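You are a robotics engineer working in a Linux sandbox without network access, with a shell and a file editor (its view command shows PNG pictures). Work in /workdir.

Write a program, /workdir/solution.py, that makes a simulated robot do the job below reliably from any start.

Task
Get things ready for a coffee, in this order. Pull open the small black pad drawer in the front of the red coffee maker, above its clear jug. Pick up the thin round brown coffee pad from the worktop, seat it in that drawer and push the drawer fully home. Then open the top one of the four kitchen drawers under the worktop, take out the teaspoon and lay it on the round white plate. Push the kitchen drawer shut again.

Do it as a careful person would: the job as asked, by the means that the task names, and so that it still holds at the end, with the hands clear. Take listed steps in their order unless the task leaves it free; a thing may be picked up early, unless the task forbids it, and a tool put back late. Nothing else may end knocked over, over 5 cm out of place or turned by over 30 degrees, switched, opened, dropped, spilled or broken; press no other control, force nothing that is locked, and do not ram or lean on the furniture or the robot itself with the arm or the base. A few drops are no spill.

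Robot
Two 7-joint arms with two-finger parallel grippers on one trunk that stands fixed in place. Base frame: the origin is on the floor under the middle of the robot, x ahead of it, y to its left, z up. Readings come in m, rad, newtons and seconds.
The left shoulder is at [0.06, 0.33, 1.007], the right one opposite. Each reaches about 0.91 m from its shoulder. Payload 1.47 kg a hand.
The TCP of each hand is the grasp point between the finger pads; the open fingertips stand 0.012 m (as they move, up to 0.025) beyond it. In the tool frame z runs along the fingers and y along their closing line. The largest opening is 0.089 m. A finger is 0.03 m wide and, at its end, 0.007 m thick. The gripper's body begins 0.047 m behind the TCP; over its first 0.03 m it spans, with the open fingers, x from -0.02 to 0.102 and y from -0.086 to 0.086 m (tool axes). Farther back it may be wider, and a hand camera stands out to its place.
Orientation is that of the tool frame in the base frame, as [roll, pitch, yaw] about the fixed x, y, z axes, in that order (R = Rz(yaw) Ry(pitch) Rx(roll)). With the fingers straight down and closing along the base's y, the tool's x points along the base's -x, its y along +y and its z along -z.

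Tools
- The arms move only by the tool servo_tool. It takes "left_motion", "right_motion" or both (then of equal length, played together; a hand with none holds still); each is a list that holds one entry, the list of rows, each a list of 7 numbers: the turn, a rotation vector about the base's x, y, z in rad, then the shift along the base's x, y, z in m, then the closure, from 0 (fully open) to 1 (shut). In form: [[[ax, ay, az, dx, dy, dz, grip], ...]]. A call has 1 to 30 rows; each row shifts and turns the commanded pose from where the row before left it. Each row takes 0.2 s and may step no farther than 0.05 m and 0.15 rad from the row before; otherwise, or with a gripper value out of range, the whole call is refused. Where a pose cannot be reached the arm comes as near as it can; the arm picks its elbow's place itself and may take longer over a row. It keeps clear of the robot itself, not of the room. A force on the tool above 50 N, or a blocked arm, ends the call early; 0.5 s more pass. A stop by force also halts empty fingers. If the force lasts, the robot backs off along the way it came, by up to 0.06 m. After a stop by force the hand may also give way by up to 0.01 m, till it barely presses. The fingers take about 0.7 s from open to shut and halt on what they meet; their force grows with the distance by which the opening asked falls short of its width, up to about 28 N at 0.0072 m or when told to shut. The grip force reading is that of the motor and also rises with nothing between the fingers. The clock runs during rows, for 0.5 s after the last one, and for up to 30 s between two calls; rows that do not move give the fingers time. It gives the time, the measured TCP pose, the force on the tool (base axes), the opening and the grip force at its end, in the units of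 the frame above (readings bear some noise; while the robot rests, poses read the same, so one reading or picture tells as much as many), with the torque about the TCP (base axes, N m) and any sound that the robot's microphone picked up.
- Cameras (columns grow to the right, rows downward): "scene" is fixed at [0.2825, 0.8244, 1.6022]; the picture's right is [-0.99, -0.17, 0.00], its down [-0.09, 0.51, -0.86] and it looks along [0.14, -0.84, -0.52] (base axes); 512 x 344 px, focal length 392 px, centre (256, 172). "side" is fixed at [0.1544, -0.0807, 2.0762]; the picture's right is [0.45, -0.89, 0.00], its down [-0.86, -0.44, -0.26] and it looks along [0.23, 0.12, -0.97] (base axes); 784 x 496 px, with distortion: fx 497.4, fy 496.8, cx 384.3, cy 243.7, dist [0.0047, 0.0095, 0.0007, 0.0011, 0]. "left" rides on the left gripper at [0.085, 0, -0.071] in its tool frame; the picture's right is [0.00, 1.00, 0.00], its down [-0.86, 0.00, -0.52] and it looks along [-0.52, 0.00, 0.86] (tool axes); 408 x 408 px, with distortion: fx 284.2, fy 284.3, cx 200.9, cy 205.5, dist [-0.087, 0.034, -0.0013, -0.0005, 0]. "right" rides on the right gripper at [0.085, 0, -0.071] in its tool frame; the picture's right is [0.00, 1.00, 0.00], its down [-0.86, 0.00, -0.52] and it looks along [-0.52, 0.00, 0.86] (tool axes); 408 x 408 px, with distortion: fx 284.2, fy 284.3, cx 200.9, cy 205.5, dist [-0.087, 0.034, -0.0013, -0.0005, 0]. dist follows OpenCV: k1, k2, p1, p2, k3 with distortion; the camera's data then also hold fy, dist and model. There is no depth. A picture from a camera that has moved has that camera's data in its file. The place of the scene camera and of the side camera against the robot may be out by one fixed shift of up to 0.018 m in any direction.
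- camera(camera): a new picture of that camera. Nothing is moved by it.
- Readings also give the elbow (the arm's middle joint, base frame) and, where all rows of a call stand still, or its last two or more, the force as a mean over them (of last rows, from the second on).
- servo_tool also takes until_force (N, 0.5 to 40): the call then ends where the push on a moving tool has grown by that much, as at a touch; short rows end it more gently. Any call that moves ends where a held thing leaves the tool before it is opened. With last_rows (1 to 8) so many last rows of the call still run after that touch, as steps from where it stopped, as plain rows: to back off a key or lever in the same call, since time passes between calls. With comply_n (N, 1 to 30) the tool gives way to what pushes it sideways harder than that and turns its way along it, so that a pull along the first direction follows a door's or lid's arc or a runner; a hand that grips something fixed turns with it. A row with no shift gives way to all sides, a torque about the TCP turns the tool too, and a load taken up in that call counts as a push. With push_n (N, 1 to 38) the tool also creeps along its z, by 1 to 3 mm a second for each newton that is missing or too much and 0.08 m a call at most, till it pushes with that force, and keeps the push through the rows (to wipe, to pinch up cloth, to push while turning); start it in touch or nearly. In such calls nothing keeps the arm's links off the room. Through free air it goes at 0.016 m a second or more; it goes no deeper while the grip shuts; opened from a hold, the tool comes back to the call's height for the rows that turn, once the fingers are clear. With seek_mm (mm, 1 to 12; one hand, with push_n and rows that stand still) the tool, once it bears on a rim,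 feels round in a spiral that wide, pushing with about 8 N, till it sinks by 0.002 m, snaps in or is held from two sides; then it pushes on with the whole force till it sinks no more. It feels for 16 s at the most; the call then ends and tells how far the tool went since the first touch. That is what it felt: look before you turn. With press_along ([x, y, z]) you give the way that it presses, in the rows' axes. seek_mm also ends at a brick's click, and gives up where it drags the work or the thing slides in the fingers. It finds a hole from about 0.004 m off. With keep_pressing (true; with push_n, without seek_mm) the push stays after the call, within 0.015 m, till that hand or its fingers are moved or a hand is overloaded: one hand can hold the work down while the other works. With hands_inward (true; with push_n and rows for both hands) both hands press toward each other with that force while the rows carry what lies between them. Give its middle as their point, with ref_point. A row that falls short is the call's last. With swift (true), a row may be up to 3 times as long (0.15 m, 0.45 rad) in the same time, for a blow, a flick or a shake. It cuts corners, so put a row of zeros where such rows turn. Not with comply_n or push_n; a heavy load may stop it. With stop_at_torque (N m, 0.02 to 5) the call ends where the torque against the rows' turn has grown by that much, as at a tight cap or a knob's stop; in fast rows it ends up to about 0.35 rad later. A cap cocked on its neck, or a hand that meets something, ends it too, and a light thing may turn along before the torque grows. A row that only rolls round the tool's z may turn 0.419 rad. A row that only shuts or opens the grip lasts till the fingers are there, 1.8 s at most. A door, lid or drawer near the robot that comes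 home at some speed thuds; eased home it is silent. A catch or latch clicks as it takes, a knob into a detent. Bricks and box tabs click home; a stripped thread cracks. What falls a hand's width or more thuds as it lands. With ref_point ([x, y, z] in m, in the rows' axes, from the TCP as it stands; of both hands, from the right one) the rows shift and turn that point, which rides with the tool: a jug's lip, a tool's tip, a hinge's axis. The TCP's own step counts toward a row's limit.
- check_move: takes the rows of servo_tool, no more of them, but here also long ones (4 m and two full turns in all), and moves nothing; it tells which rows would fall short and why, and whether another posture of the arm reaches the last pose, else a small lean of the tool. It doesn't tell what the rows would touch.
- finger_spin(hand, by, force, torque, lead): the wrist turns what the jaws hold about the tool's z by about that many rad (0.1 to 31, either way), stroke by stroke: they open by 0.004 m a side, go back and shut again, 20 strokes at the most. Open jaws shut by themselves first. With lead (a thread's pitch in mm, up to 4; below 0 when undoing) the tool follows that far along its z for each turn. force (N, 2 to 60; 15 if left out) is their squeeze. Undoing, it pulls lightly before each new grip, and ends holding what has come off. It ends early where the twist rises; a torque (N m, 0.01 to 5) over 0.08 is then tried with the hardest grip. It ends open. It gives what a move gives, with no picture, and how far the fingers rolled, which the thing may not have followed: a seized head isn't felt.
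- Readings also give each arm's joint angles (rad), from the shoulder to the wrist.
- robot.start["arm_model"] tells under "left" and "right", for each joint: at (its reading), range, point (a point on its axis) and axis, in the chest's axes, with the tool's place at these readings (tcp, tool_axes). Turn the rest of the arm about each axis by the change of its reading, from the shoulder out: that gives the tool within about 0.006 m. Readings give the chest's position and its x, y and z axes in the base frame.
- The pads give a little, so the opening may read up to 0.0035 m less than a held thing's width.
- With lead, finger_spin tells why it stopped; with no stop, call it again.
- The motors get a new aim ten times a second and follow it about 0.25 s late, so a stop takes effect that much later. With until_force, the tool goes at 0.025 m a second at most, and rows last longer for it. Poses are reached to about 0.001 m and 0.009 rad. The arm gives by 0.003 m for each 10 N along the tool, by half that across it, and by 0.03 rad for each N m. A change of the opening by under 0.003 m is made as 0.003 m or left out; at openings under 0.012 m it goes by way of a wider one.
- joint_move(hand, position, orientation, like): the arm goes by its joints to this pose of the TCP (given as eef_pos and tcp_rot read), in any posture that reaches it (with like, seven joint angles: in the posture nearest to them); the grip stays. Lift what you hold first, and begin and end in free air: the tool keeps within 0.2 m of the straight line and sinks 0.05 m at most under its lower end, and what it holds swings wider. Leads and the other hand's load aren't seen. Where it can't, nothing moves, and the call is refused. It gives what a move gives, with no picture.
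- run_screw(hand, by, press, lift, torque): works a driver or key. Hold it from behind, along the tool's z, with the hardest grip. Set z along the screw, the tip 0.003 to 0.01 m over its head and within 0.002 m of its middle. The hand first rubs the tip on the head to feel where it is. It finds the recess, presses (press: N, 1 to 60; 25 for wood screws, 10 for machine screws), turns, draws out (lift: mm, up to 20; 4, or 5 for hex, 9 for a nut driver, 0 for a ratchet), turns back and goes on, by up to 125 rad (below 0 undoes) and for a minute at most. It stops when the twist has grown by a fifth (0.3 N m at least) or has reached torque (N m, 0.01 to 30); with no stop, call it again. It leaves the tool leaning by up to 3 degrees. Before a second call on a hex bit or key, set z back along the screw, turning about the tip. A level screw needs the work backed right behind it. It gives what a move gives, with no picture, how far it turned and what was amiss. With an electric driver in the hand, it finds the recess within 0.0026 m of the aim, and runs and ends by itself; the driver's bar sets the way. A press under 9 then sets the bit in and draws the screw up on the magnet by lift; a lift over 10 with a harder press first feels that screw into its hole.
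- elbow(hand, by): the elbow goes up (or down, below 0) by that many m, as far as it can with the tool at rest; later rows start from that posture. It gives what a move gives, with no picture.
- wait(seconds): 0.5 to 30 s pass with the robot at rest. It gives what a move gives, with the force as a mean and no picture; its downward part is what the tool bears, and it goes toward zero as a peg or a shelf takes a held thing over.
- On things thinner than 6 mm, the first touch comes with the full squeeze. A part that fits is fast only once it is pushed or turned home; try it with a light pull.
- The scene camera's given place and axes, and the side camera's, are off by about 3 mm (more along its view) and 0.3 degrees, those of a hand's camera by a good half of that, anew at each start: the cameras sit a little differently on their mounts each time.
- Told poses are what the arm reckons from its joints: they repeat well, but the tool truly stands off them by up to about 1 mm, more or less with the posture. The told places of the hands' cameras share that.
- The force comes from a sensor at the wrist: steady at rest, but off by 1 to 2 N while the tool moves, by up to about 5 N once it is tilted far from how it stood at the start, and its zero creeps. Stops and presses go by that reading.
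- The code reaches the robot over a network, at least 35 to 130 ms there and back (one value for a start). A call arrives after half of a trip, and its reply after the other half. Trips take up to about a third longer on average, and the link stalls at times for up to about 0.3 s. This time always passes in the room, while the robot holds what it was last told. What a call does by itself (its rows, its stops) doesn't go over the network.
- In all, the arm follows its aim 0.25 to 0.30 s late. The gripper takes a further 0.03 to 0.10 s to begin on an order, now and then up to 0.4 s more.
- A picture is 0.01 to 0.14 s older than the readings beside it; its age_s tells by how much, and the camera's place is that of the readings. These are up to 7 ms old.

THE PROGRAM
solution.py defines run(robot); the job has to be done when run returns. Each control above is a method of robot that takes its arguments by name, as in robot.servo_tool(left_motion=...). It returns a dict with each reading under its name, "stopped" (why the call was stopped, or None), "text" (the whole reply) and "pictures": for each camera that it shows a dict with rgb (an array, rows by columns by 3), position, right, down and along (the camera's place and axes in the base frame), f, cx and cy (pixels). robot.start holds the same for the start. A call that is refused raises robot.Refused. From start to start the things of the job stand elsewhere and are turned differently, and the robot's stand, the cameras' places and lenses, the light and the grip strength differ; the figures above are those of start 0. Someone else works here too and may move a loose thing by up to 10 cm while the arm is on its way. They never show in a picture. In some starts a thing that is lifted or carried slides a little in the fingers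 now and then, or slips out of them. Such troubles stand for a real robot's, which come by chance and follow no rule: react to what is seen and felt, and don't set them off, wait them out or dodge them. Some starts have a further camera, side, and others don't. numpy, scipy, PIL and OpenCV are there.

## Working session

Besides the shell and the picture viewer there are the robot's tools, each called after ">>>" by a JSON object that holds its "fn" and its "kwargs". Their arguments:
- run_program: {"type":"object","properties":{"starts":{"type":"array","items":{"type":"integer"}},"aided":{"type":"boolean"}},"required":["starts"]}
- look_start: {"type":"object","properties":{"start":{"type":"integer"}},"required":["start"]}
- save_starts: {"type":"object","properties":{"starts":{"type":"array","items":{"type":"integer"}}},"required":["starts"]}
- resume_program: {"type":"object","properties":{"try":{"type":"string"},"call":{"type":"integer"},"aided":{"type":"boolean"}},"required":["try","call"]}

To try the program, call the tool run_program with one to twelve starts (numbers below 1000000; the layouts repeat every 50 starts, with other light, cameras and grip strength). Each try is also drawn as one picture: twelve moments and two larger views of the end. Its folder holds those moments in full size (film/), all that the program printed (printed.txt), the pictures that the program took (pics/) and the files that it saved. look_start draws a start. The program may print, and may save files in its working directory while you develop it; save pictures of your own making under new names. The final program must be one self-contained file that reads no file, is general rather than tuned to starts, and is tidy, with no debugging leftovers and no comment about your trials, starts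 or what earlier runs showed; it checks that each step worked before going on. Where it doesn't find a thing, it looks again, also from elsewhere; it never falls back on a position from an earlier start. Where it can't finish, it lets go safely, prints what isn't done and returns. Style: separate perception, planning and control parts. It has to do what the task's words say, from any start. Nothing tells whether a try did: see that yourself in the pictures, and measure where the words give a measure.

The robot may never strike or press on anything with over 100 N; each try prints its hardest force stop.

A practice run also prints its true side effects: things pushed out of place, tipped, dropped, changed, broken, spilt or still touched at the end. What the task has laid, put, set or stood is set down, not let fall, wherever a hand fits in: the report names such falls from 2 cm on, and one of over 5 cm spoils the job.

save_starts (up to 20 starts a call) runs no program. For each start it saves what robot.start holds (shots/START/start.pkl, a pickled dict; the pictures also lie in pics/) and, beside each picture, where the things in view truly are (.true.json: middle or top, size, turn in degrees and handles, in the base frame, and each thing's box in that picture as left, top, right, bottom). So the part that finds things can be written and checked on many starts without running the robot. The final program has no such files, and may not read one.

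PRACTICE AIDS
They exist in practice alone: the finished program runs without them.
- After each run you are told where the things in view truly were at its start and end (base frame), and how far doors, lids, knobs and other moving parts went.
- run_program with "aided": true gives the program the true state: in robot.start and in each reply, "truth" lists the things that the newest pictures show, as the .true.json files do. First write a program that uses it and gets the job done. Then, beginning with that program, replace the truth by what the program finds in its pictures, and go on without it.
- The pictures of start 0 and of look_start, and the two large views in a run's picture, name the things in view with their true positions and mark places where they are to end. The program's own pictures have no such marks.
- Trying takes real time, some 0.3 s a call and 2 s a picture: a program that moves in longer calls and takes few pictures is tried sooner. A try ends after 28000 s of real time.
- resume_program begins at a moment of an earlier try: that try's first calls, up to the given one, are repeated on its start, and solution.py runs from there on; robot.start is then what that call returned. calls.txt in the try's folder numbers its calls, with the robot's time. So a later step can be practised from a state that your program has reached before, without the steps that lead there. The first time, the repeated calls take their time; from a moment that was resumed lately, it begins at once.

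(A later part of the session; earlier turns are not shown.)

```bash
cd /workdir; cat src/e_control.py
```

```text
# ======================================================================================
# Control: moving the arms and reading the sensors
# ======================================================================================

class Arms:
    """The robot's controls, in terms of poses."""
    FAST, SLOW, CREEP = 0.035, 0.012, 0.002  # length of a row
    STICK = 0.041  # length of the rows at whose reversal steel just stays put in a drawer
    GIVE = 0.00015  # how far the arm springs for each newton

    def __init__(self, robot, chains):
        self.robot, self.chains, self.readings = robot, chains, robot.start
        self.closure = {hand: float(np.clip(1 - self.width(hand) / FULL_OPENING, 0, 1)) for hand in HANDS}

    def pose(self, hand):
        return Pose(np.array(self.readings[hand + "_eef_pos"]),
                    Rotation.from_euler("xyz", self.readings[hand + "_tcp_rot"]).as_matrix())

    def joints(self):
        return {hand: np.array(self.readings[hand + "_joint angles"]) for hand in HANDS}

    def width(self, hand):
        return self.readings[hand + "_width"]

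    def force(self, hand):
        return np.array(self.readings[hand + "_ft_force"])

    def view(self, camera):
        return self.seen(camera, self.robot.camera(camera=camera)["pictures"][camera])

    def view_from(self, hand, pose):
        self.go(hand, pose)
        return self.view(hand)

    def seen(self, camera, picture):
        return View(picture, self.pose(camera), self.width(camera)) if camera in HANDS else View(picture)

    def encoded(self, hand, rows):
        return [[*map(float, twist), *map(float, shift), self.closure[hand]] for twist, shift in rows]

    def reaches(self, hand, poses):
        """Whether the robot's own check finds the poses in reach, one after the other."""
        poses = [self.pose(hand), *poses[:-1][::1 + len(poses) // 30], poses[-1]]
        rows = [here.gap_to(there)[::-1] for here, there in zip(poses, poses[1:])]
        return "fall short" not in self.robot.check_move(**{hand + "_motion": [self.encoded(hand, rows)]})["text"]

    def play(self, hand, rows, **limits):
        """Play rows of (turn, shift); tells whether all of them ran."""
        rows = self.encoded(hand, rows)
        for first in range(0, len(rows), 30):
            try:
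                self.readings = self.robot.servo_tool(**{hand + "_motion": [rows[first:first + 30]]}, **limits)
            except self.robot.Refused as refusal:
                raise Trouble(f"the {hand} arm refused a move: {refusal}") from refusal
            if self.readings["stopped"]:
                return False
        return True

    def line(self, hand, *poses, step=FAST, **limits):
        """Move through the poses in straight lines; tells whether nothing stopped the move."""
        rows, here = [], self.pose(hand)
        for pose in poses:
            shift, twist = here.gap_to(pose)
            count = 1 + int(max(np.linalg.norm(shift) / step, np.linalg.norm(twist) / 0.12))
            rows += [(twist / count, shift / count)] * count
            here = pose
        return self.play(hand, rows, **limits)

    def go(self, hand, *poses, step=FAST, width=None):
        """Move through free air, and make sure of arriving."""
        if width is not None and abs(width - self.width(hand)) > 0.002:
            self.set_width(hand, width)
        for leg in (poses, poses[-1:], poses[-1:]):
            if not self.line(hand, *leg, step=step):
                raise Trouble(f"the {hand} arm was stopped: {self.readings['stopped']}")
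            shift, twist = self.pose(hand).gap_to(poses[-1])
            if np.linalg.norm(shift) < 0.003 and np.linalg.norm(twist) < 0.03:
                return
        if np.linalg.norm(shift) > 0.01 or np.linalg.norm(twist) > 0.08:
            raise Trouble(f"the {hand} arm fell short of its aim")

    def feel(self, hand, offset, force, step=CREEP):
        """Shift the tool until it meets that force; tells whether it did."""
        return not self.line(hand, self.pose(hand).shifted(offset), step=step, until_force=force)

    def drag(self, hand, way):
        """Come down on what lies under the fingers, and slide it along the way under a light push."""
        if not self.feel(hand, -0.065 * UP, 2.5, step=0.003):
            raise Trouble("the fingers found nothing to slide")
        self.line(hand, self.pose(hand), push_n=3, press_along=(-UP).tolist())
        self.line(hand, self.pose(hand).shifted(way), step=0.003, push_n=3, press_along=(-UP).tolist())

    def set_width(self, hand, width):
        """Open or shut the fingers; gives the opening they came to."""
        self.closure[hand] = float(np.clip(1 - width / FULL_OPENING, 0, 1))
        self.play(hand, [(np.zeros(3), np.zeros(3))])
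        return self.width(hand)

    def clamp(self, hand):
        """Shut the fingers on something that stands fast, and give way to it; gives its width."""
        before = self.force(hand)
        self.set_width(hand, 0.0)
        self.play(hand, [(np.zeros(3), self.GIVE * (self.force(hand) - before))])
        return self.width(hand)

    def holding(self, hand):
        lost = "left the tool" in (self.readings["stopped"] or "")
        return self.closure[hand] == 1 and self.width(hand) > 0.0012 and not lost

    def slide(self, hand, way):
        self.line(hand, self.pose(hand).shifted(way), step=0.007)

    def slide_to_touch(self, hand, way):
        """Slide what the hand holds nearly all the way, and on by feel till it touches something."""
        margin = 0.012 * way / np.linalg.norm(way)
        self.slide(hand, way - margin)
        self.feel(hand, 2 * margin, 8, step=0.001)

    def slide_home(self, hand, way, forces):
        """Ease what the hand holds to its stop at the end of the way, with the least of the forces that does it."""
        home, along = self.pose(hand).shifted(way), way / np.linalg.norm(way)
        if np.linalg.norm(way) > 0.02:
            self.line(hand, home.shifted(-0.012 * along), step=0.005, until_force=forces[-1])
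        for force in forces:
            felt = not self.line(hand, home.shifted(0.012 * along), step=0.001, until_force=force)
            if (home.position - self.pose(hand).position) @ along < 0.006:
                self.line(hand, self.pose(hand).shifted(0.003 * felt * along), step=0.001)
                return

    def jog(self, hand, way, shift):
        """Rock a drawer to and fro on the way, so that what lies loose in it slides back along the way by the shift.

        Each stroke starts and ends softly and turns briskly; only the turn makes things slide."""
        start, along = self.pose(hand), way / np.linalg.norm(way)
        strokes = 1 + int(abs(shift) / 0.025)
        row = np.sign(shift) * (self.STICK + 0.77 * abs(shift) / strokes)
        self.slide(hand, way if shift > 0 else 0.05 * way)
        self.play(hand, [(np.zeros(3), share * row * along) for share in (-0.5, -1, 1, 0.5, 0)] * strokes, swift=True)
        self.line(hand, start, step=0.007)

    def travel(self, hand, route):
        """Follow a route of postures in short stages; tells whether the arm kept to it."""
        for goal in route:
            start = self.joints()[hand]
            stages = 1 + int(np.max(np.abs(goal - start) * [1, 1, 1, 1, 0.8, 0.8, 0.4]) / 0.8)
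            for posture in np.linspace(start, goal, stages + 1)[1:]:
                tool = self.chains[hand].forward(posture)[0]
                try:
                    self.readings = self.robot.joint_move(
                        hand=hand, position=tool.position.tolist(), like=posture.tolist(),
                        orientation=Rotation.from_matrix(tool.axes).as_euler("xyz").tolist())
                except self.robot.Refused:
                    return False
                if self.readings["stopped"]:
                    raise Trouble(f"the {hand} arm was stopped on its way: {self.readings['stopped']}")
                if np.abs(self.joints()[hand] - posture).max() > 0.4:
                    return False
        return True


class Mover:
    """Brings one hand at a time to its work, while the other waits at the side."""

    def __init__(self, robot, scene):
        self.scene, self.planner = scene, Planner(robot.start)
        self.arms = Arms(robot, self.planner.chains)
        self.mounts = {hand: self.mount(robot.start["pictures"][hand], self.arms.pose(hand)) for hand in HANDS}

    @staticmethod
    def mount(picture, tool):
        """The pose of a hand's camera in its tool frame."""
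        axes = np.column_stack([picture["right"], picture["down"], picture["along"]])
        return Pose((picture["position"] - tool.position) @ tool.axes, tool.axes.T @ axes)

    def arrive(self, hand, posture):
        """Travel to the posture, by a new route if the arm does not keep to the first."""
        for attempt in range(3):
            route = self.planner.route(hand, posture, self.arms.width(hand), self.scene.obstacles(travelling=True),
                                       self.arms.joints(), roundabout=attempt > 0)
            if route is None:
                return False
            if self.arms.travel(hand, route):
                return True
        return False

    def park(self, hand):
        if hand in self.planner.parked and np.abs(self.arms.joints()[hand] - self.planner.parked[hand]).max() < 0.1:
            return
        options = parking_options(hand, self.planner.chains[hand].shoulder)
        for _, posture in self.planner.ranked(options, self.scene.obstacles(travelling=True), self.arms.joints())[:8]:
            if self.arrive(hand, posture):
                self.planner.parked[hand] = self.arms.joints()[hand]
                return
        raise Trouble(f"the {hand} arm finds no way to the side")

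    def park_both(self):
        for hand in HANDS:
            self.park(hand)

    def begin(self, options, obstacles=None):
        """Go to the first pose of the best option and give that option, or None if none works."""
        ranked = self.planner.ranked(options, obstacles or self.scene.obstacles(), self.arms.joints())
        for option, posture in ranked[:12]:
            self.park(other_than(option.hand))
            if self.arrive(option.hand, posture) and self.arms.reaches(option.hand, option.poses):
                self.arms.go(option.hand, option.poses[0], width=option.width)
                return option
        return None

    def view(self, target, eyes):
        """A hand camera's view of the target, or None if no hand gets to one of the eyes."""
        options = viewing_options(self.mounts, target, eyes, self.scene.kitchen.heading)
        option = self.begin(options, self.scene.obstacles(travelling=True))
        return self.arms.view(option.hand) if option else None
```

```bash
cd /workdir; cat src/g_job.py; cat src/d_scene.py
```

```text
# ======================================================================================
# The job
# ======================================================================================

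Step = namedtuple("Step", "words act check attempts")


class Job:
    """The steps. Each begins by looking, ends with the hand open and clear, and has a check of its own."""
    HOME = 0.008  # as near to shut as the cameras can tell
    OUT = BASKET_TRAVEL - 0.012

    def __init__(self, robot):
        self.scene = Scene()
        self.mover = Mover(robot, self.scene)
        self.arms = self.mover.arms
        self.scout = Scout(self.mover, robot.start["pictures"])
        self.spoon = self.pad_in_basket = None
        self.laid = False
        self.tried = Counter()
        self.misses = []  # places at which the fingers failed to get the pad

    def achieve(self, step):
        for _ in range(step.attempts):
            try:
                step.act()
            except Trouble as trouble:
                print(f"Trying to {step.words}: {trouble}.")
                if isinstance(trouble, Hopeless):
                    break
            with suppress(Trouble):
                if step.check():
                    return True
        return False

    def begin(self, options, obstacles=None):
        option = self.mover.begin(options, obstacles)
        if option is None:
            raise Trouble("no hand has room and reach for it")
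        return option

    def slide(self, options, motion):
        """Grip a part of a drawer and move it by motion(hand, way); gives how far it has moved."""
        arms, option = self.arms, self.begin(options, self.scene.fixtures())
        hand, (_, first, last, clear), thickness = option.hand, option.poses, option.notes["thickness"]
        try:
            if not arms.line(hand, first, step=arms.SLOW, until_force=8):
                raise Trouble("the fingers met something on their way to the drawer")
            if abs(arms.clamp(hand) - thickness) > 0.005:
                raise Trouble("the fingers missed the drawer")
            motion(hand, last.position - first.position)
            if abs(arms.width(hand) - thickness) > 0.005:
                raise Trouble("the drawer slipped from the fingers")
            return arms.pose(hand).position - first.position
        finally:
            arms.set_width(hand, option.width)
            arms.go(hand, arms.pose(hand).shifted(clear.position - last.position))

    def set_down(self, hand, opening):
        """Lower what the hand holds till it is borne, and open the fingers; tells whether it was held till then."""
        height = self.scene.kitchen.to_local(self.arms.pose(hand).position)[2] - finger_reach(self.arms.width(hand))
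        if self.arms.holding(hand) and not self.arms.feel(hand, -max(height - PLATE_RIM, 0) * UP, 2.5, step=0.004):
            self.arms.feel(hand, -0.2 * UP, 2.5)
        held = self.arms.holding(hand)
        self.arms.set_width(hand, opening)
        return held

    # The coffee maker

    def open_basket(self):
        if self.scene.kitchen is None:
            self.scout.worktop()
        self.scout.maker()
        self.slide(tab_options(self.scene, BASKET_TRAVEL - 0.002), self.arms.slide)

    def basket_is_open(self):
        if self.scene.maker:
            self.scout.basket()
        return self.scene.basket_out >= self.OUT

    def seat_pad(self):
        """Carry the pad into the basket, or else slide it: to where the fingers have room, or into its seat."""
        scene = self.scene
        if scene.basket_out < self.OUT:
            return self.open_basket()
        if self.pad_in_basket is not None:
            self.tried["nudge"] += 1
            return self.slide_pad(self.pad_in_basket, scene.basket().to_base(BASKET_FLOOR * UP))
        pad, rims = self.scout.pad()
        missed = any(np.linalg.norm(pad - place) < 0.01 for place in self.misses)
        if option := not missed and self.mover.begin(pad_options(scene, pad, rims)):
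            return self.carry_pad(option, pad)
        goal = roomy_place(scene, pad, rims)
        if scene.under_basket(pad):
            self.shut_basket()
        self.slide_pad(pad, goal)

    def slide_pad(self, pad, goal):
        hand = self.begin(dragging_options(self.scene, pad, goal)).hand
        try:
            self.arms.drag(hand, goal - pad)
        finally:
            self.arms.go(hand, self.arms.pose(hand).shifted(0.04 * UP), step=0.01)

    def grip_pad(self, hand, hold):
        """Feel for the worktop beside the pad and shut the fingers just above it; tells whether they hold the pad."""
        arms = self.arms
        arms.go(hand, hold.shifted(0.035 * UP))
        arms.feel(hand, -0.05 * UP, 4, step=0.004)
        if arms.pose(hand).position[2] > hold.position[2] + 0.007:
            return False
        arms.go(hand, arms.pose(hand).shifted(0.0048 * UP), step=0.003)
        return abs(arms.set_width(hand, 0.0) - 2 * PAD_RADIUS) < 0.008

    def carry_pad(self, option, pad):
        arms, hand, (_, hold, lifted, *carry, seat) = self.arms, option.hand, option.poses
        seen = self.scout.pad_ahead(hand, pad)
        if seen is None or np.linalg.norm(seen - pad) > 0.015:
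            raise Trouble("the pad is no longer where it was")
        hold = hold.shifted((seen - pad) / 2)
        try:
            if not self.grip_pad(hand, hold):
                self.misses.append(pad)
                raise Trouble("the fingers missed the pad")
            if not (arms.line(hand, lifted, step=0.015) and arms.line(hand, *carry, step=0.025) and arms.holding(hand)):
                self.scout.last_seen["coffee pad"] = arms.pose(hand).position
                raise Trouble("the pad did not get to the drawer")
            arms.go(hand, carry[-1])
            arms.feel(hand, seat.position - arms.pose(hand).position, 3, step=0.004)
            arms.set_width(hand, 2 * PAD_RADIUS + 0.007)
            arms.set_width(hand, 2 * PAD_RADIUS - 0.002)
        except Trouble:
            self.set_down(hand, PAD_OPENING)
            raise
        finally:
            arms.go(hand, arms.pose(hand).shifted(0.04 * UP), step=0.01)

    def pad_is_seated(self):
        """Whether the pad lies in the basket's middle or, once nudged, at least on its floor."""
        pad = self.pad_in_basket = self.scout.basket()
        play = 0.015 if self.tried["nudge"] else 0.008
        return pad is not None and np.abs(self.scene.basket().to_local(pad)[:2]).max() < play

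    def shut_basket(self):
        self.slide(tab_options(self.scene, 0.0), partial(self.arms.slide_home, forces=(4, 8, 16)))
        self.scene.basket_out = 0.0

    def basket_is_shut(self):
        self.scout.maker()
        return self.scene.basket_out < self.HOME

    # The kitchen drawer

    def slide_drawer(self, options, end, motion):
        scene = self.scene
        try:
            scene.drawer_out -= self.slide(options(scene, end), motion) @ scene.handle.inward
        except Trouble:
            self.scout.drawer()
            raise

    def open_drawer(self):
        """Pull the handle till a hand gets at the drawer's front from above, and then that.

        Where the robot's stand leaves little room, the drawer comes out right up to it."""
        scene, arms = self.scene, self.arms
        if scene.handle is None:
            self.scout.handle()
        end = min(scene.drawer_room(), WIDE_OPEN)
        if end < HANDLE_FREE:
            return self.slide_drawer(handle_options, end + 0.012, arms.slide_to_touch)
        if scene.drawer_out < RIM_FREE - 0.01:
            self.slide_drawer(handle_options, RIM_FREE, arms.slide)
        self.slide_drawer(rim_options, end, arms.slide)

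    def drawer_is_open(self):
        scene = self.scene
        return scene.handle is not None and scene.drawer_out > min(scene.drawer_room(), WIDE_OPEN) - 0.015

    def shut_drawer(self):
        if self.scene.drawer_out > HANDLE_FREE + 0.015:
            self.slide_drawer(rim_options, RIM_FREE, self.arms.slide)
        self.slide_drawer(handle_options, 0.0, partial(self.arms.slide_home, forces=(28, 40)))

    def drawer_is_shut(self):
        self.scout.drawer()
        return self.scene.drawer_out < self.HOME

    # The teaspoon

    def lay_spoon(self):
        """Carry the spoon to the plate, or else get it to where a hand has room for that."""
        if self.scene.gap() < HAND_THICKNESS:
            raise Hopeless("the drawer meets the robot's stand before a hand fits in")
        self.spoon = self.scout.plate() or self.scout.spoon(self.spoon)
        if self.spoon is None:
            return self.jog_spoon(0.1)
        self.spoon = self.scene.settled(self.spoon)
        depth = self.scene.too_deep(self.spoon.origin)
        option = self.begin_pinch(PLAIN_PINCHES, EASY)
        if option is None and abs(depth) > 0.012 and self.tried["jog"] < 5:
            return self.jog_spoon(depth)
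        if option := option or self.begin_pinch(AWKWARD_PINCHES, TIGHTEST):
            return self.carry_spoon(option)
        if not self.scene.in_drawer(self.spoon.origin):
            raise Trouble("no hand has room to get at the teaspoon")
        self.jog_spoon(0.07)  # against the drawer's front, which turns it

    def jog_spoon(self, shift):
        """Rock the drawer so that the spoon slides forward by about that much."""
        if self.tried["jog"] >= 9:
            raise Hopeless("the teaspoon does not come into reach")
        end = self.scene.drawer_out - 0.095
        self.tried["jog"] += 1
        options = rim_options if end > RIM_FREE - 0.01 else handle_options
        self.slide_drawer(options, end, partial(self.arms.jog, shift=shift))
        if self.spoon:
            self.spoon = Frame(self.spoon.origin - shift * self.scene.handle.inward, self.spoon.heading)

    def begin_pinch(self, pinches, least):
        """Go to the start of the best pinch that has that clearance and has not failed; gives its option, or None."""
        sketches = pinch_sketches(self.scene, self.spoon, [pinch for pinch in pinches if not self.tried[pinch]], least)
        plans = [carrying_options(self.scene, self.spoon, pinch)
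                 for pinch in self.mover.planner.holds(sketches, self.arms.joints(), 20)]
        for options in sorted(filter(None, plans), key=lambda options: options[0].penalty):
            if option := self.mover.begin(options):
                self.tried[option.notes["hold"]] += 1
                return option
        return None

    def descend(self, hand, way):
        """Go down the way until the fingertips touch."""
        if not self.arms.line(hand, *rest_of(way[:0:-1], self.arms.pose(hand)), step=0.005, until_force=7):
            raise Trouble("the hand met something on its way down")
        self.arms.feel(hand, way[0].backed(-0.008).position - self.arms.pose(hand).position, 3)

    def ascend(self, hand, way):
        return self.arms.line(hand, *rest_of(way[1:], self.arms.pose(hand)), step=0.005, until_force=8)

    def lift_spoon(self, hand, way, pinch):
        """Go down the way, pinch the spoon and bring it up. If that fails, the hand comes up empty."""
        arms = self.arms
        try:
            self.descend(hand, way)
            if pinch.side:
                arms.set_width(hand, 0.013)
                arms.feel(hand, -0.008 * UP, 3)
            arms.set_width(hand, 0.0)
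            if not arms.holding(hand):
                raise Trouble("the fingers missed the teaspoon")
            if not (self.ascend(hand, way) and arms.holding(hand)):
                raise Trouble("the teaspoon did not come up")
        except Trouble:
            if arms.holding(hand):
                with suppress(Trouble):
                    self.descend(hand, way)
            arms.set_width(hand, SPOON_OPENING)
            self.ascend(hand, way)
            raise

    def follow_plate(self, hand):
        """Keep the hand over the plate's middle, if the plate has been moved."""
        for _ in range(2):
            moved = self.scout.plate_below(hand) - self.scene.plate
            if np.linalg.norm(moved) < 0.03:
                return
            self.scene.plate = self.scene.plate + moved
            self.arms.go(hand, self.arms.pose(hand).shifted(moved), step=0.025)

    def carry_spoon(self, option):
        arms, hand = self.arms, option.hand
        self.lift_spoon(hand, option.notes["way"], option.notes["hold"])
        try:
            if not (arms.line(hand, *option.notes["carry"], step=0.025) and arms.holding(hand)):
                raise Trouble("the teaspoon did not get to the plate")
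            self.follow_plate(hand)
        finally:
            self.spoon = Frame(self.scene.ground_under(arms.pose(hand).position), option.notes["heading"])
            above = arms.pose(hand)
            self.laid = self.set_down(hand, SPOON_OPENING)
            arms.go(hand, above)

    def spoon_is_on_plate(self):
        spoon = self.laid and self.scout.plate()
        return bool(spoon) and np.linalg.norm(spoon.origin - self.scene.plate) < 0.045

    def carry_out(self):
        """Do the steps in their order; gives the words of those that are not done."""
        errands = [(Step("pull open the pad drawer", self.open_basket, self.basket_is_open, 3),
                    Step("seat the coffee pad in its drawer", self.seat_pad, self.pad_is_seated, 9),
                    Step("push the pad drawer home", self.shut_basket, self.basket_is_shut, 3)),
                   (Step("open the top kitchen drawer", self.open_drawer, self.drawer_is_open, 4),
                    Step("lay the teaspoon on the plate", self.lay_spoon, self.spoon_is_on_plate, 15),
                    Step("push the kitchen drawer shut", self.shut_drawer, self.drawer_is_shut, 3))]
        undone = []
        for opening, *rest in errands:
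            if undone or not self.achieve(opening):
                undone += [opening, *rest]
            else:
                undone += [step for step in rest if not self.achieve(step)]
        for hand in HANDS if self.scene.kitchen else ():
            with suppress(Trouble):
                self.mover.park(hand)
        return [step.words for step in undone]


def run(robot):
    undone = Job(robot).carry_out()
    if undone:
        print(f"Not done: {'; '.join(undone)}.")
    else:
        print("The pad is in the coffee maker and the teaspoon is on the plate.")
# ======================================================================================
# Planning: the scene, and the options for each step in it
# ======================================================================================

@dataclass
class Scene:
    """What has been found so far."""
    kitchen: Frame = None
    maker: Frame = None
    handle: Frame = None
    plate: np.ndarray = None  # the middle of its floor
    basket_out: float = 0.0
    drawer_out: float = 0.0

    def basket(self):
        return self.maker.moved((-self.basket_out, 0, 0))

    def drawer(self):
        return self.handle.moved((-self.drawer_out, 0, 0))

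    def obstacles(self, travelling=False):
        """While the arm travels, the fingers keep clear of everything as well."""
        boxes = self.fixtures() + self.basket_boxes() + self.drawer_boxes()
        return [replace(box, exempt=0) for box in boxes] if travelling else boxes

    def fixtures(self):
        kitchen, wide = self.kitchen, FRONT_HALF_WIDTH
        boxes = [Box(kitchen, (0, -3, -WORKTOP_THICKNESS), (1, 3, 0), FINGERTIP_BALLS),
                 Box(kitchen, (0, -3, 0), (1, 3, LOW_THINGS), FINGER_BALLS),
                 Box(kitchen, (CUPBOARD_SETBACK, -3, CUPBOARD_HEIGHT), (1, 3, 2))]
        spans = [(-3, 3)]
        if self.maker:
            place = kitchen.to_local(self.maker.origin)[1]
            spans = [(-3, place - 0.3), (place + 0.3, 3)]
            boxes += self.maker_boxes()
        boxes += [Box(kitchen, (APPLIANCE_SETBACK, low, 0), (1, high, APPLIANCE_HEIGHT)) for low, high in spans]
        if self.handle is None:
            return boxes + [Box(kitchen, (-0.015, -3, -1), (1, 3, 0))]
        return boxes + [Box(self.handle, (-0.01, -3, -1), (1, -wide, FRONT_TOP)),
                        Box(self.handle, (-0.01, wide, -1), (1, 3, FRONT_TOP)),
                        Box(self.handle, (-0.01, -wide, -1), (1, wide, -FRONT_TOP - 0.04))]

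    def maker_boxes(self):
        return [Box(self.maker, *part, FINGERTIP_BALLS) for part in (MAKER_BASE, MAKER_HEAD, MAKER_JUG, MAKER_TANK)]

    def basket_boxes(self):
        return [Box(self.basket(), *part, FINGER_BALLS) for part in (BASKET_BOWL, BASKET_TAB)] if self.maker else []

    def drawer_boxes(self):
        if self.handle is None:
            return []
        boxes = [Box(self.drawer(), *part) for part in (DRAWER_BAR, *DRAWER_WALLS)]
        return boxes + [Box(self.drawer(), *DRAWER_BOTTOM, FINGER_BALLS)]

    def screens(self, point):
        """What may hide things that lie near the point, in the drawer or on the worktop."""
        if self.in_drawer(point):
            return self.fixtures()[:1] + [Box(self.drawer(), *wall) for wall in DRAWER_WALLS]
        return self.maker_boxes() + self.basket_boxes() + self.beside(point)

    def beside(self, point):
        """The plate as an obstacle, if the point lies beside it on the worktop."""
        if self.plate is None or abs(self.kitchen.to_local(point)[2]) > PLATE_FLOOR / 2:
            return []
        half = np.array([PLATE_RADIUS, PLATE_RADIUS * np.tan(rad(15)), PLATE_RIM - PLATE_FLOOR])
        return [Box(Frame(self.plate, heading), -half, half) for heading in rad(np.arange(0, 180, 30))]

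    def settled(self, spoon):
        """The spoon's frame, raised if it lies across the plate's rim."""
        radii = np.linalg.norm(spoon.to_base(SPOON_OUTLINE) - self.plate, axis=1)
        if radii.min() < PLATE_RADIUS - 0.005 < radii.max():
            return Frame(np.append(spoon.origin[:2], self.plate[2] + (PLATE_RIM - PLATE_FLOOR) / 2), spoon.heading)
        return spoon

    def spans(self, point, reach):
        """The ranges of x and y, from the point, that the drawer's floor or the worktop has within reach of it."""
        if self.in_drawer(point):
            x, y, _ = self.drawer().to_local(point)
            spans = (TRAY_FRONT - x, TRAY_BACK - x), (-TRAY_HALF_WIDTH - y, TRAY_HALF_WIDTH - y)
        else:
            spans = (-self.kitchen.to_local(point)[0], 1), (-1, 1)
        return [(max(low + 0.005, -reach), min(high - 0.005, reach)) for low, high in spans]

    def under_basket(self, point):
        x, y, _ = self.basket().to_local(point)
        return x > TAB_END and abs(y) < 0.1

    def gap(self):
        """The width of the opening between the kitchen drawer's front and the worktop."""
        return self.drawer_out - FRONT_BACK

    def in_drawer(self, point):
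        return point[2] < self.kitchen.origin[2] - WORKTOP_THICKNESS

    def too_deep(self, point):
        """How far a point in the drawer lies behind the place where a hand gets at it best."""
        return self.handle.to_local(point)[0] + min(0.1, self.gap() / 2 - 0.03) if self.in_drawer(point) else 0.0

    def ground_under(self, point):
        """Where a thing comes to lie that is let go at this point: on the worktop, or else in the drawer."""
        x, y, z = self.kitchen.to_local(point)
        return self.kitchen.to_base((x, y, 0 if x > 0 and z > 0 else TRAY_FLOOR - BAR_DEPTH))

    def drawer_room(self):
        """How far the kitchen drawer can come out before it nears the robot's own stand."""
        outs = np.arange(0.0, DRAWER_TRAVEL, 0.002)
        outline = [(FRONT_FACE, y, -FRONT_TOP) for y in np.linspace(-FRONT_HALF_WIDTH, FRONT_HALF_WIDTH, 61)]
        free = [STAND[0].distance(self.handle.moved((-out, 0, 0)).to_base(outline)).min() > 0.008 for out in outs]
        return float(outs[np.argmin(free + [False]) - 1])


def lowest_corner(axes, width):
    """How far the lowest corner of the fingertips lies under their middle."""
    return FINGER_HALF_WIDTH * abs(axes[2, 0]) + width / 2 * abs(axes[2, 1])


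def tips_at(point, axes, width):
    """The pose that has the middle of the fingertips at the point."""
    return Pose(np.asarray(point, float), axes).backed(finger_reach(width))


TIGHTEST, EASY, ROOMY = 0.003, 0.009, 0.02  # clearances of the hand


def cramp(clearance):
    """The penalty for having no more room than that."""
    return 3 * np.square(np.maximum(0, 1 - clearance / ROOMY)) + 10 * np.square(np.maximum(0, 1 - clearance / EASY))


def parking_options(hand, shoulder):
    """Poses high up and out to the side of the shoulder."""
    options = []
    for swing, roll in product((50, 70, 90), (-90, 0, 90)):
        heading = np.sign(shoulder[1]) * rad(swing)
        pose = Pose(shoulder + 0.3 * towards(heading) + 0.26 * UP, tool_axes(heading, 0, rad(roll)))
        options.append(Option(hand, [pose], FULL_OPENING, abs(swing - 70) / 40))
    return options


def viewing_options(mounts, target, eyes, heading):
    """Poses that aim a hand's camera at the target from one of the eyes; earlier eyes are better."""
    options = []
    for (hand, mount), (rank, eye), roll in product(mounts.items(), enumerate(eyes), (0, -35, 35, 180, 145, -145)):
        along = (target - eye) / np.linalg.norm(target - eye)
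        right = np.cross(towards(heading) + 0.5 * UP, along)
        right /= np.linalg.norm(right)
        axes = np.column_stack([right, np.cross(along, right), along]) @ turn("z", rad(roll)) @ mount.axes.T
        options.append(Option(hand, [Pose(eye - axes @ mount.position, axes)], FULL_OPENING,
                              0.8 * rank + abs(np.sin(rad(roll)))))
    return options


def clear_eyes(place, points, screens):
    """Places in the frame from which a camera looks down on the points past the screens, the steepest first."""
    eyes = [0.27 * turn("z", rad(aside)) @ turn("y", rad(elevation)) @ (-1, 0, 0)
            for elevation, aside in product((68, 55, 45, 37, 30, 24, 19), (0, -25, 25))]
    hidden = [np.any([screen.hides(eye, points, 0.01) for screen in screens], axis=0).sum()
              for eye in place.to_base(eyes)]
    return [eyes[index] for index in np.argsort(hidden, kind="stable")[:9]]


def tab_options(scene, end):
    """Pinch the pad drawer's tab by its sides and slide it till it is that far out."""
    options = []
    for hand, lean, roll in product(HANDS, rad([45, 60, 75]), rad([0, 180])):
        tips = np.array([TAB_ROOT - 0.005 - FINGER_HALF_WIDTH * np.cos(lean), 0, TAB_HEIGHT - 0.012 * np.cos(lean)])
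        axes = tool_axes(scene.maker.heading, lean, roll)
        first, last = (tips_at(scene.maker.to_base(tips - (out, 0, 0)), axes, TAB_WIDTH)
                       for out in (scene.basket_out, end))
        options.append(Option(hand, [first.backed(0.07), first, last, last.backed(0.06)], 0.062,
                              abs(lean - rad(60)), dict(thickness=TAB_WIDTH)))
    return options


def pad_hold(point, heading, lean, roll):
    """The pose in which the fingers hold a level pad by its edge; the point is under the pad's middle."""
    axes = tool_axes(heading, lean, roll)
    ahead = FINGER_HALF_WIDTH * np.cos(lean) * min(1.0, lean / rad(25)) * 0.75
    tips = point + (lowest_corner(axes, 0) + 0.001) * UP + ahead * towards(heading)
    return tips_at(tips, axes, 2 * PAD_RADIUS)


PAD_OPENING = 0.082
PAD_RELEASE = 0.0145  # over the basket's floor: deeper down, the fingers have no room to open


def finger_room(hold, rims):
    """How far fingers that shut on the pad in this pose stay from low things with these points on their rims."""
    balls = np.vstack([hand_balls(width)[:FINGER_BALLS] for width in (2 * PAD_RADIUS, PAD_OPENING)])
    ways = hold.carry(balls[:, :3])[:, None] - rims
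    return (np.linalg.norm(np.maximum(ways, (-np.inf, -np.inf, 0)), axis=-1) - balls[:, 3:]).min(initial=1.0)


def pad_options(scene, pad, rims):
    """Take the pad by its edge, and carry it up beside the basket and into it, nearly level."""
    basket, options = scene.basket(), []
    x, y, _ = basket.to_local(pad)
    corner = np.array((min(x, -0.03), np.copysign(max(abs(y), 0.16), y), 0))
    for swing, roll, lean, tip in rad(list(product(np.arange(-90, 91, 22.5), (0, 180), (25, 35, 45, 55), (0, 12)))):
        hold, low = (pad_hold(point, basket.heading + swing, lean - tip, roll)
                     for point in (pad, basket.to_base(corner + 0.06 * UP)))
        high, over, seat = (pad_hold(basket.to_base(point), basket.heading, lean, roll) for point in (
            corner + (BASKET_RIM + 0.025) * UP, (BASKET_RIM + 0.02) * UP, (BASKET_FLOOR + PAD_RELEASE) * UP))
        lifted, room = hold.shifted(0.045 * UP), finger_room(hold, rims)
        if room > TIGHTEST:
            options += [Option(hand, [lifted, hold, lifted, low, high, over, seat], PAD_OPENING,
                               0.5 * abs(swing) + 2 * tip + lean + cramp(room)) for hand in HANDS]
    return options


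def roomy_place(scene, pad, rims):
    """The place on the worktop, not far off, that the pad can slide to and that has the most room round it."""
    places = grid(Frame(pad, scene.kitchen.heading), *2 * [np.arange(-0.1, 0.101, 0.01)]).reshape(-1, 3)
    places = places[np.linalg.norm(places - pad, axis=1) > 0.025]
    ways = pad + np.linspace(0, 1, 6)[:, None, None] * (places - pad)
    room = np.linalg.norm((ways[:, :, None] - rims[::10])[..., :2], axis=-1).min(-1, initial=0.08)
    room[-1] = np.minimum(room[-1], 1.2 * scene.kitchen.to_local(places)[:, 0])
    room[-1] = np.minimum(room[-1], distances(places + BASKET_FLOOR * UP, scene.basket_boxes() + scene.maker_boxes()))
    barred = room[:-1].min(0) < min(room[0, 0], PAD_RADIUS + 0.005)
    return places[np.argmax(room[-1] - 0.2 * np.linalg.norm(places - pad, axis=1) - barred)]


def dragging_options(scene, pad, goal):
    """Put the shut fingers on top of the pad and slide it to the goal."""
    options = []
    for hand, swing, lean, roll in product(HANDS, rad([-45, 0, 45]), rad([15, 35, 55]), rad([0, 180])):
        axes = tool_axes(scene.kitchen.heading + swing, lean, roll)
        ahead = FINGER_HALF_WIDTH * np.cos(lean) * towards(scene.kitchen.heading + swing)
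        first, last = (tips_at(point + ahead + (PAD_THICKNESS + lowest_corner(axes, 0)) * UP, axes, 0.0)
                       for point in (pad, goal))
        options.append(Option(hand, [first.shifted(0.05 * UP), first, last, last.shifted(0.04 * UP)], 0.0,
                              abs(swing) + lean))
    return options


RIM_FREE = 0.145  # from so far out on, a hand gets at the drawer's front from above
HANDLE_FREE = 0.2  # up to so far out, a hand gets at the handle from the front
WIDE_OPEN = 0.42


def handle_options(scene, end):
    """Take the drawer's handle from the front and slide it till it is that far out."""
    options = []
    for hand, lean, roll, swing in product(HANDS, rad([55, 65, 75]), rad([90, -90]), rad([-40, -20, 0, 20, 40])):
        axes = tool_axes(scene.handle.heading, lean, roll) @ turn("y", swing)
        first, last = (Pose(scene.handle.to_base((-out, 0, 0)), axes).backed(0.004) for out in (scene.drawer_out, end))
        options.append(Option(hand, [first.backed(0.07), first, last, last.backed(0.06)], 0.04,
                              abs(swing), dict(thickness=2 * BAR_RADIUS)))
    return options


def rim_options(scene, end):
    """Take the upper edge of the drawer's front from above and slide it till it is that far out."""
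    options = []
    for hand, lean, roll, along in product(HANDS, rad([-20, 0, 20]), rad([0, 180]), np.linspace(-0.18, 0.18, 7)):
        axes = tool_axes(scene.handle.heading + rad(90), lean, roll)
        first, last = (Pose(scene.handle.to_base(((FRONT_FACE + FRONT_BACK) / 2 - out, along, FRONT_TOP + 0.006)), axes)
                       for out in (scene.drawer_out, end))
        options.append(Option(hand, [first.shifted(0.08 * UP), first, last, last.shifted(0.08 * UP)], 0.045,
                              1.5 * abs(lean) + 3 * abs(along), dict(thickness=FRONT_BACK - FRONT_FACE)))
    return options
```

```bash
cd /workdir; cat src/a_geometry.py src/b_shapes.py
```

```text
"""Get things ready for a coffee: a pad into the coffee maker, a teaspoon onto the plate.

Parts: geometry, the shapes of the things, perception, planning, control, looking, the job.
All lengths are in metres, angles in radians, places in the robot's base frame unless
a Frame is named.
"""
from collections import Counter, namedtuple
from contextlib import suppress
from copy import copy
from dataclasses import dataclass, field, replace
from functools import partial
from itertools import product

import cv2
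import numpy as np
from scipy import ndimage, optimize
from scipy.spatial.transform import Rotation

# ======================================================================================
# Geometry
# ======================================================================================

HANDS = ("left", "right")
UP = np.array([0.0, 0.0, 1.0])
rad = np.radians


class Trouble(Exception):
    """An attempt at a step has failed."""


class Hopeless(Trouble):
    """A step cannot be done, however often it is tried."""


def turn(axis, angle):
    return Rotation.from_euler(axis, angle).as_matrix()


def tool_axes(heading, lean=0.0, roll=0.0):
    """Fingers down, tipped forward by lean towards heading, then rolled about themselves.

    With no roll they close across the heading and the camera trails behind them."""
    return turn("z", heading) @ turn("y", -lean) @ np.diag([-1.0, 1.0, -1.0]) @ turn("z", roll)


def bearing(vector):
    return float(np.arctan2(vector[1], vector[0]))


def towards(heading):
    return np.array([np.cos(heading), np.sin(heading), 0.0])


def other_than(hand):
    return HANDS[1 - HANDS.index(hand)]


class Pose(namedtuple("Pose", "position axes")):
    """Place and orientation of a tool."""

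    def shifted(self, offset):
        return Pose(self.position + offset, self.axes)

    def backed(self, distance):
        return self.shifted(-distance * self.axes[:, 2])

    def turned(self, angle):
        """Turned about the upright line through the TCP."""
        return Pose(self.position, turn("z", angle) @ self.axes)

    def carry(self, points):
        """Where points that are given in the tool frame lie."""
        return self.position[..., None, :] + points @ self.axes.swapaxes(-1, -2)

    def gap_to(self, other):
        """The shift and the rotation vector that lead to the other pose."""
        return other.position - self.position, Rotation.from_matrix(other.axes @ self.axes.T).as_rotvec()


@dataclass(frozen=True)
class Frame:
    """An upright frame. For furniture and appliances x points into them, y to the left."""
    origin: np.ndarray
    heading: float

    @property
    def axes(self):
        cos, sin = np.cos(self.heading), np.sin(self.heading)
        return np.array([[cos, -sin, 0.0], [sin, cos, 0.0], [0.0, 0.0, 1.0]])

    @property
    def inward(self):
        return self.axes[:, 0]

    def to_base(self, local):
        return self.origin + np.asarray(local, float) @ self.axes.T

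    def to_local(self, points):
        return (np.asarray(points, float) - self.origin) @ self.axes

    def moved(self, local):
        return Frame(self.to_base(local), self.heading)


BASE = Frame(np.zeros(3), 0.0)


@dataclass(frozen=True)
class Box:
    """An obstacle. So many of the hand's balls, from the fingertips on, are free to meet it."""
    frame: Frame
    low: tuple
    high: tuple
    exempt: int = 0

    def distance(self, points):
        local = self.frame.to_local(points)
        beyond = np.maximum(np.subtract(self.low, local), local - self.high)
        return np.linalg.norm(np.maximum(beyond, 0), axis=-1) + np.minimum(beyond.max(axis=-1), 0)

    def hides(self, eye, points, margin):
        """Whether the box, grown by the margin, lies between the eye and each point."""
        start = self.frame.to_local(eye)
        ways = self.frame.to_local(points) - start + 1e-9
        low, high = (np.subtract(self.low, margin) - start) / ways, (np.add(self.high, margin) - start) / ways
        enter, leave = np.minimum(low, high).max(-1), np.maximum(low, high).min(-1)
        return (enter < leave) & (enter < 1) & (leave > 0)


def distances(points, boxes):
    """How far each ball's middle (second last axis) is from the nearest box that counts for it."""
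    free = np.full(points.shape[:-1], np.inf)
    for box in boxes:
        free[..., box.exempt:] = np.minimum(free[..., box.exempt:], box.distance(points[..., box.exempt:, :]))
    return free


# ======================================================================================
# Shapes: the build of the robot and of the things it handles (never their places)
# ======================================================================================

FULL_OPENING = 0.089
FINGER_HALF_WIDTH = 0.016
HAND_THICKNESS = 0.093  # at its thinnest, without the camera
STAND_FRONT = 0.16
STAND = [Box(BASE, (-0.14, -0.47, 0.70), (STAND_FRONT, 0.47, 0.752)),
         Box(BASE, (-0.14, -0.04, 0.75), (-0.06, 0.04, 1.45)),
         Box(BASE, (-0.17, -0.13, 1.45), (0.03, 0.13, 1.65))]

# Kitchen units, from the upper front edge of the worktop.
WORKTOP_THICKNESS = 0.04
LOW_THINGS = 0.035
APPLIANCE_SETBACK, APPLIANCE_HEIGHT = 0.19, 0.26
CUPBOARD_SETBACK, CUPBOARD_HEIGHT = 0.25, 0.53

# Kitchen drawer, from the middle of its handle's bar.
BAR_RADIUS, BAR_HALF_SPAN = 0.006, 0.08
FRONT_FACE, FRONT_BACK, FRONT_TOP, FRONT_HALF_WIDTH = 0.041, 0.059, 0.072, 0.297
TRAY_FRONT, TRAY_BACK, TRAY_FLOOR, TRAY_RIM, TRAY_HALF_WIDTH = 0.071, 0.49, -0.037, 0.041, 0.25
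DRAWER_TRAVEL, DRAWER_PITCH, BAR_DEPTH = 0.46, 0.1435, 0.114
DRAWER_BAR = (-BAR_RADIUS, -BAR_HALF_SPAN, -BAR_RADIUS), (FRONT_FACE, BAR_HALF_SPAN, BAR_RADIUS)
DRAWER_WALLS = [((FRONT_FACE, -FRONT_HALF_WIDTH, -FRONT_TOP), (FRONT_BACK, FRONT_HALF_WIDTH, FRONT_TOP)),
                ((FRONT_BACK, -FRONT_HALF_WIDTH, -FRONT_TOP), (TRAY_FRONT, FRONT_HALF_WIDTH, TRAY_RIM)),
                ((FRONT_BACK, -FRONT_HALF_WIDTH, -FRONT_TOP), (TRAY_BACK, -TRAY_HALF_WIDTH, TRAY_RIM)),
                ((FRONT_BACK, TRAY_HALF_WIDTH, -FRONT_TOP), (TRAY_BACK, FRONT_HALF_WIDTH, TRAY_RIM))]
DRAWER_BOTTOM = (FRONT_BACK, -FRONT_HALF_WIDTH, -FRONT_TOP), (TRAY_BACK, FRONT_HALF_WIDTH, TRAY_FLOOR)
HALF_HANDLE = np.array([(0.034, 0.0745, 0), (0.027, 0.0745, 0), (0.02, 0.0745, 0), (0.0137, 0.073, 0),
                        (0.0068, 0.067, 0), *((0.09 * y - 0.0015, y, 0) for y in (0.056, 0.046, 0.033, 0.02, 0.007))])
HANDLE_LINE = np.vstack([HALF_HANDLE, HALF_HANDLE[::-1] * (1, -1, 1)])

# Coffee maker, from the worktop under the middle of its shut pad drawer (the basket).
MAKER_BASE = (-0.0745, -0.2, 0.0), (0.135, 0.0837, 0.03)
MAKER_LID = (-0.062, -0.0743, 0.216), (0.136, 0.0743, 0.2485)
MAKER_COLUMN = (0.077, -0.0743, 0.03), (0.135, 0.0743, 0.2485)
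MAKER_HEAD = (-0.057, -0.075, 0.161), (0.135, 0.075, 0.25)
MAKER_JUG = (-0.095, -0.05, 0.03), (0.06, 0.05, 0.137)
MAKER_TANK = (0.0, -0.19, 0.03), (0.135, 0.075, 0.2)
TAB_ROOT, TAB_END, TAB_WIDTH, TAB_HEIGHT = -0.055, -0.090, 0.04, 0.185
BASKET_FLOOR, BASKET_RIM, BASKET_TRAVEL = 0.173, 0.2, 0.115
BASKET_BOWL = (-0.049, -0.049, BASKET_FLOOR - 0.005), (0.049, 0.049, BASKET_RIM)
BASKET_TAB = (TAB_END, -TAB_WIDTH / 2, TAB_HEIGHT - 0.006), (0.0, TAB_WIDTH / 2, TAB_HEIGHT + 0.006)

PAD_RADIUS, PAD_THICKNESS = 0.033, 0.011
PLATE_RADIUS, PLATE_RIM, PLATE_FLOOR = 0.1, 0.022, 0.005

# The teaspoon, from under its middle towards the bowl: rows of (x, half width, height of the edge).
SPOON = np.array([(-0.0705, 0.0, 0.0025), (-0.068, 0.0038, 0.0028), (-0.06, 0.0042, 0.003), (-0.04, 0.0037, 0.0056),
                  (-0.02, 0.0027, 0.0093), (0.0, 0.0018, 0.0127), (0.022, 0.002, 0.0125), (0.027, 0.0083, 0.0097),
                  (0.034, 0.0125, 0.009), (0.044, 0.0145, 0.0085), (0.055, 0.0127, 0.008), (0.064, 0.0083, 0.009),
                  (0.0695, 0.0, 0.0095)])
SPOON_OUTLINE = np.array([(-0.066, 0, 0.01), (-0.02, 0, 0.01), (0.047, 0.012, 0.01), (0.047, -0.012, 0.01),
                          (0.066, 0, 0.01)])


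def block(low, high, bevel):
    """Corners of a box with bevelled edges."""
    return np.array([np.where(signs, high, low) + np.where(signs, -bevel, bevel) * inset
                     for signs in product((0, 1), repeat=3) for inset in 1 - np.eye(3)])


def drum(*rings, square=0.0):
    """Points round a body with these (radius, height) rings, drawn apart to a rounded square."""
    circle = np.array([towards(angle) for angle in rad(np.arange(3.75, 360, 7.5))])
    return np.vstack([radius * circle + square * np.sign(circle) + height * UP for radius, height in rings])


PAD_BODY = drum((PAD_RADIUS, 0.002), (PAD_RADIUS, 0.007), (0.8 * PAD_RADIUS, PAD_THICKNESS))
PLATE_BODY = drum((PLATE_RADIUS, PLATE_RIM - 0.003), (PLATE_RADIUS, PLATE_RIM))
BASKET_BODIES = [drum((0.0315, BASKET_RIM - 0.001), (0.0275, BASKET_FLOOR - 0.004), square=0.018),
                 block((-0.085, -TAB_WIDTH / 2, 0.18), (TAB_ROOT, TAB_WIDTH / 2, 0.188), 0.001)]
MAKER_BODIES = [block(*MAKER_BASE, 0.008), block(*MAKER_LID, 0.004), block(*MAKER_COLUMN, 0.008)]


def finger_reach(width):
    """How far the fingertips stand beyond the TCP at this opening."""
    return np.sqrt(0.055 ** 2 - (width / 2 - 0.0087) ** 2) - 0.0305


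def hand_in_view(width):
    """Corners, in the tool frame, of the convex parts of a hand that its own camera sees."""
    tip, half = finger_reach(width), width / 2
    fingers = [list(product((-0.017, 0.017), (half - 0.001, half + 0.008), (tip + 0.001, tip - 0.045))),
               list(product((-0.016, 0.016), (half + 0.003, half + 0.014), (tip - 0.017, tip - 0.05))),
               [*product((-0.012, 0.012), (half + 0.002, half + 0.02), (tip - 0.038, tip - 0.05)),
                *product((-0.012, 0.012), (0.004, 0.05 + 0.4 * width), (-0.046 - 0.2 * width, -0.062))]]
    body = list(product((-0.02, 0.031), (-0.06, 0.06), (-0.048, -0.06)))
    return [np.multiply(part, (1, side, 1)) for part in fingers for side in (1, -1)] + [np.array(body)]


FINGERTIP_BALLS, FINGER_BALLS = 4, 10


def hand_balls(width):
    """Balls (x, y, z, radius) in the tool frame that outline a hand, from the fingertips up."""
    tip, half = finger_reach(width), width / 2
    knuckle = np.array([0.0, 0.045 + 0.4 * width, -0.042 - 0.27 * width, 0.009])
    half_hand = [(0.012, half + 0.003, tip - 0.004, 0.005), (-0.012, half + 0.003, tip - 0.004, 0.005),
                 (0.009, half + 0.007, tip - 0.018, 0.008), (-0.009, half + 0.007, tip - 0.018, 0.008),
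                 (0.0, half + 0.005, tip - 0.042, 0.015), knuckle,
                 (knuckle + (0.0, half + 0.009, tip - 0.045, 0.013)) / 2]
    for back in np.linspace(0.0, 0.078, 6):
        radius = 0.012 + 0.2 * back
        half_hand += [(x, 0.052 - 0.07 * back - radius, -0.06 - back, radius)
                      for x in (radius - 0.021 - 0.18 * back, 0.030 + 0.09 * back - radius)]
    half_hand += [(-0.05, 0.012, z, 0.006) for z in (-0.087, -0.103, -0.118)]
    half_hand += [(0.077, 0.013, -0.081, 0.002), (0.096, 0.013, -0.0695, 0.002), (0.108, 0.013, -0.092, 0.002)]
    camera = [(0.094, 0.0, -0.086, 0.016), (0.07, 0.0, -0.105, 0.009), (0.054, 0.0, -0.116, 0.009),
              (0.038, 0.0, -0.126, 0.008)]
    wrist = [(0.0, 0.0, -0.165, 0.040), (0.0, 0.045, -0.17, 0.015), (0.0, 0.0, -0.19, 0.042),
             (0.0, 0.0, -0.22, 0.048), (0.0, 0.0, -0.255, 0.055)]
    return np.array([np.multiply(ball, (1, side, 1, 1)) for ball in half_hand for side in (1, -1)] + camera + wrist)
```

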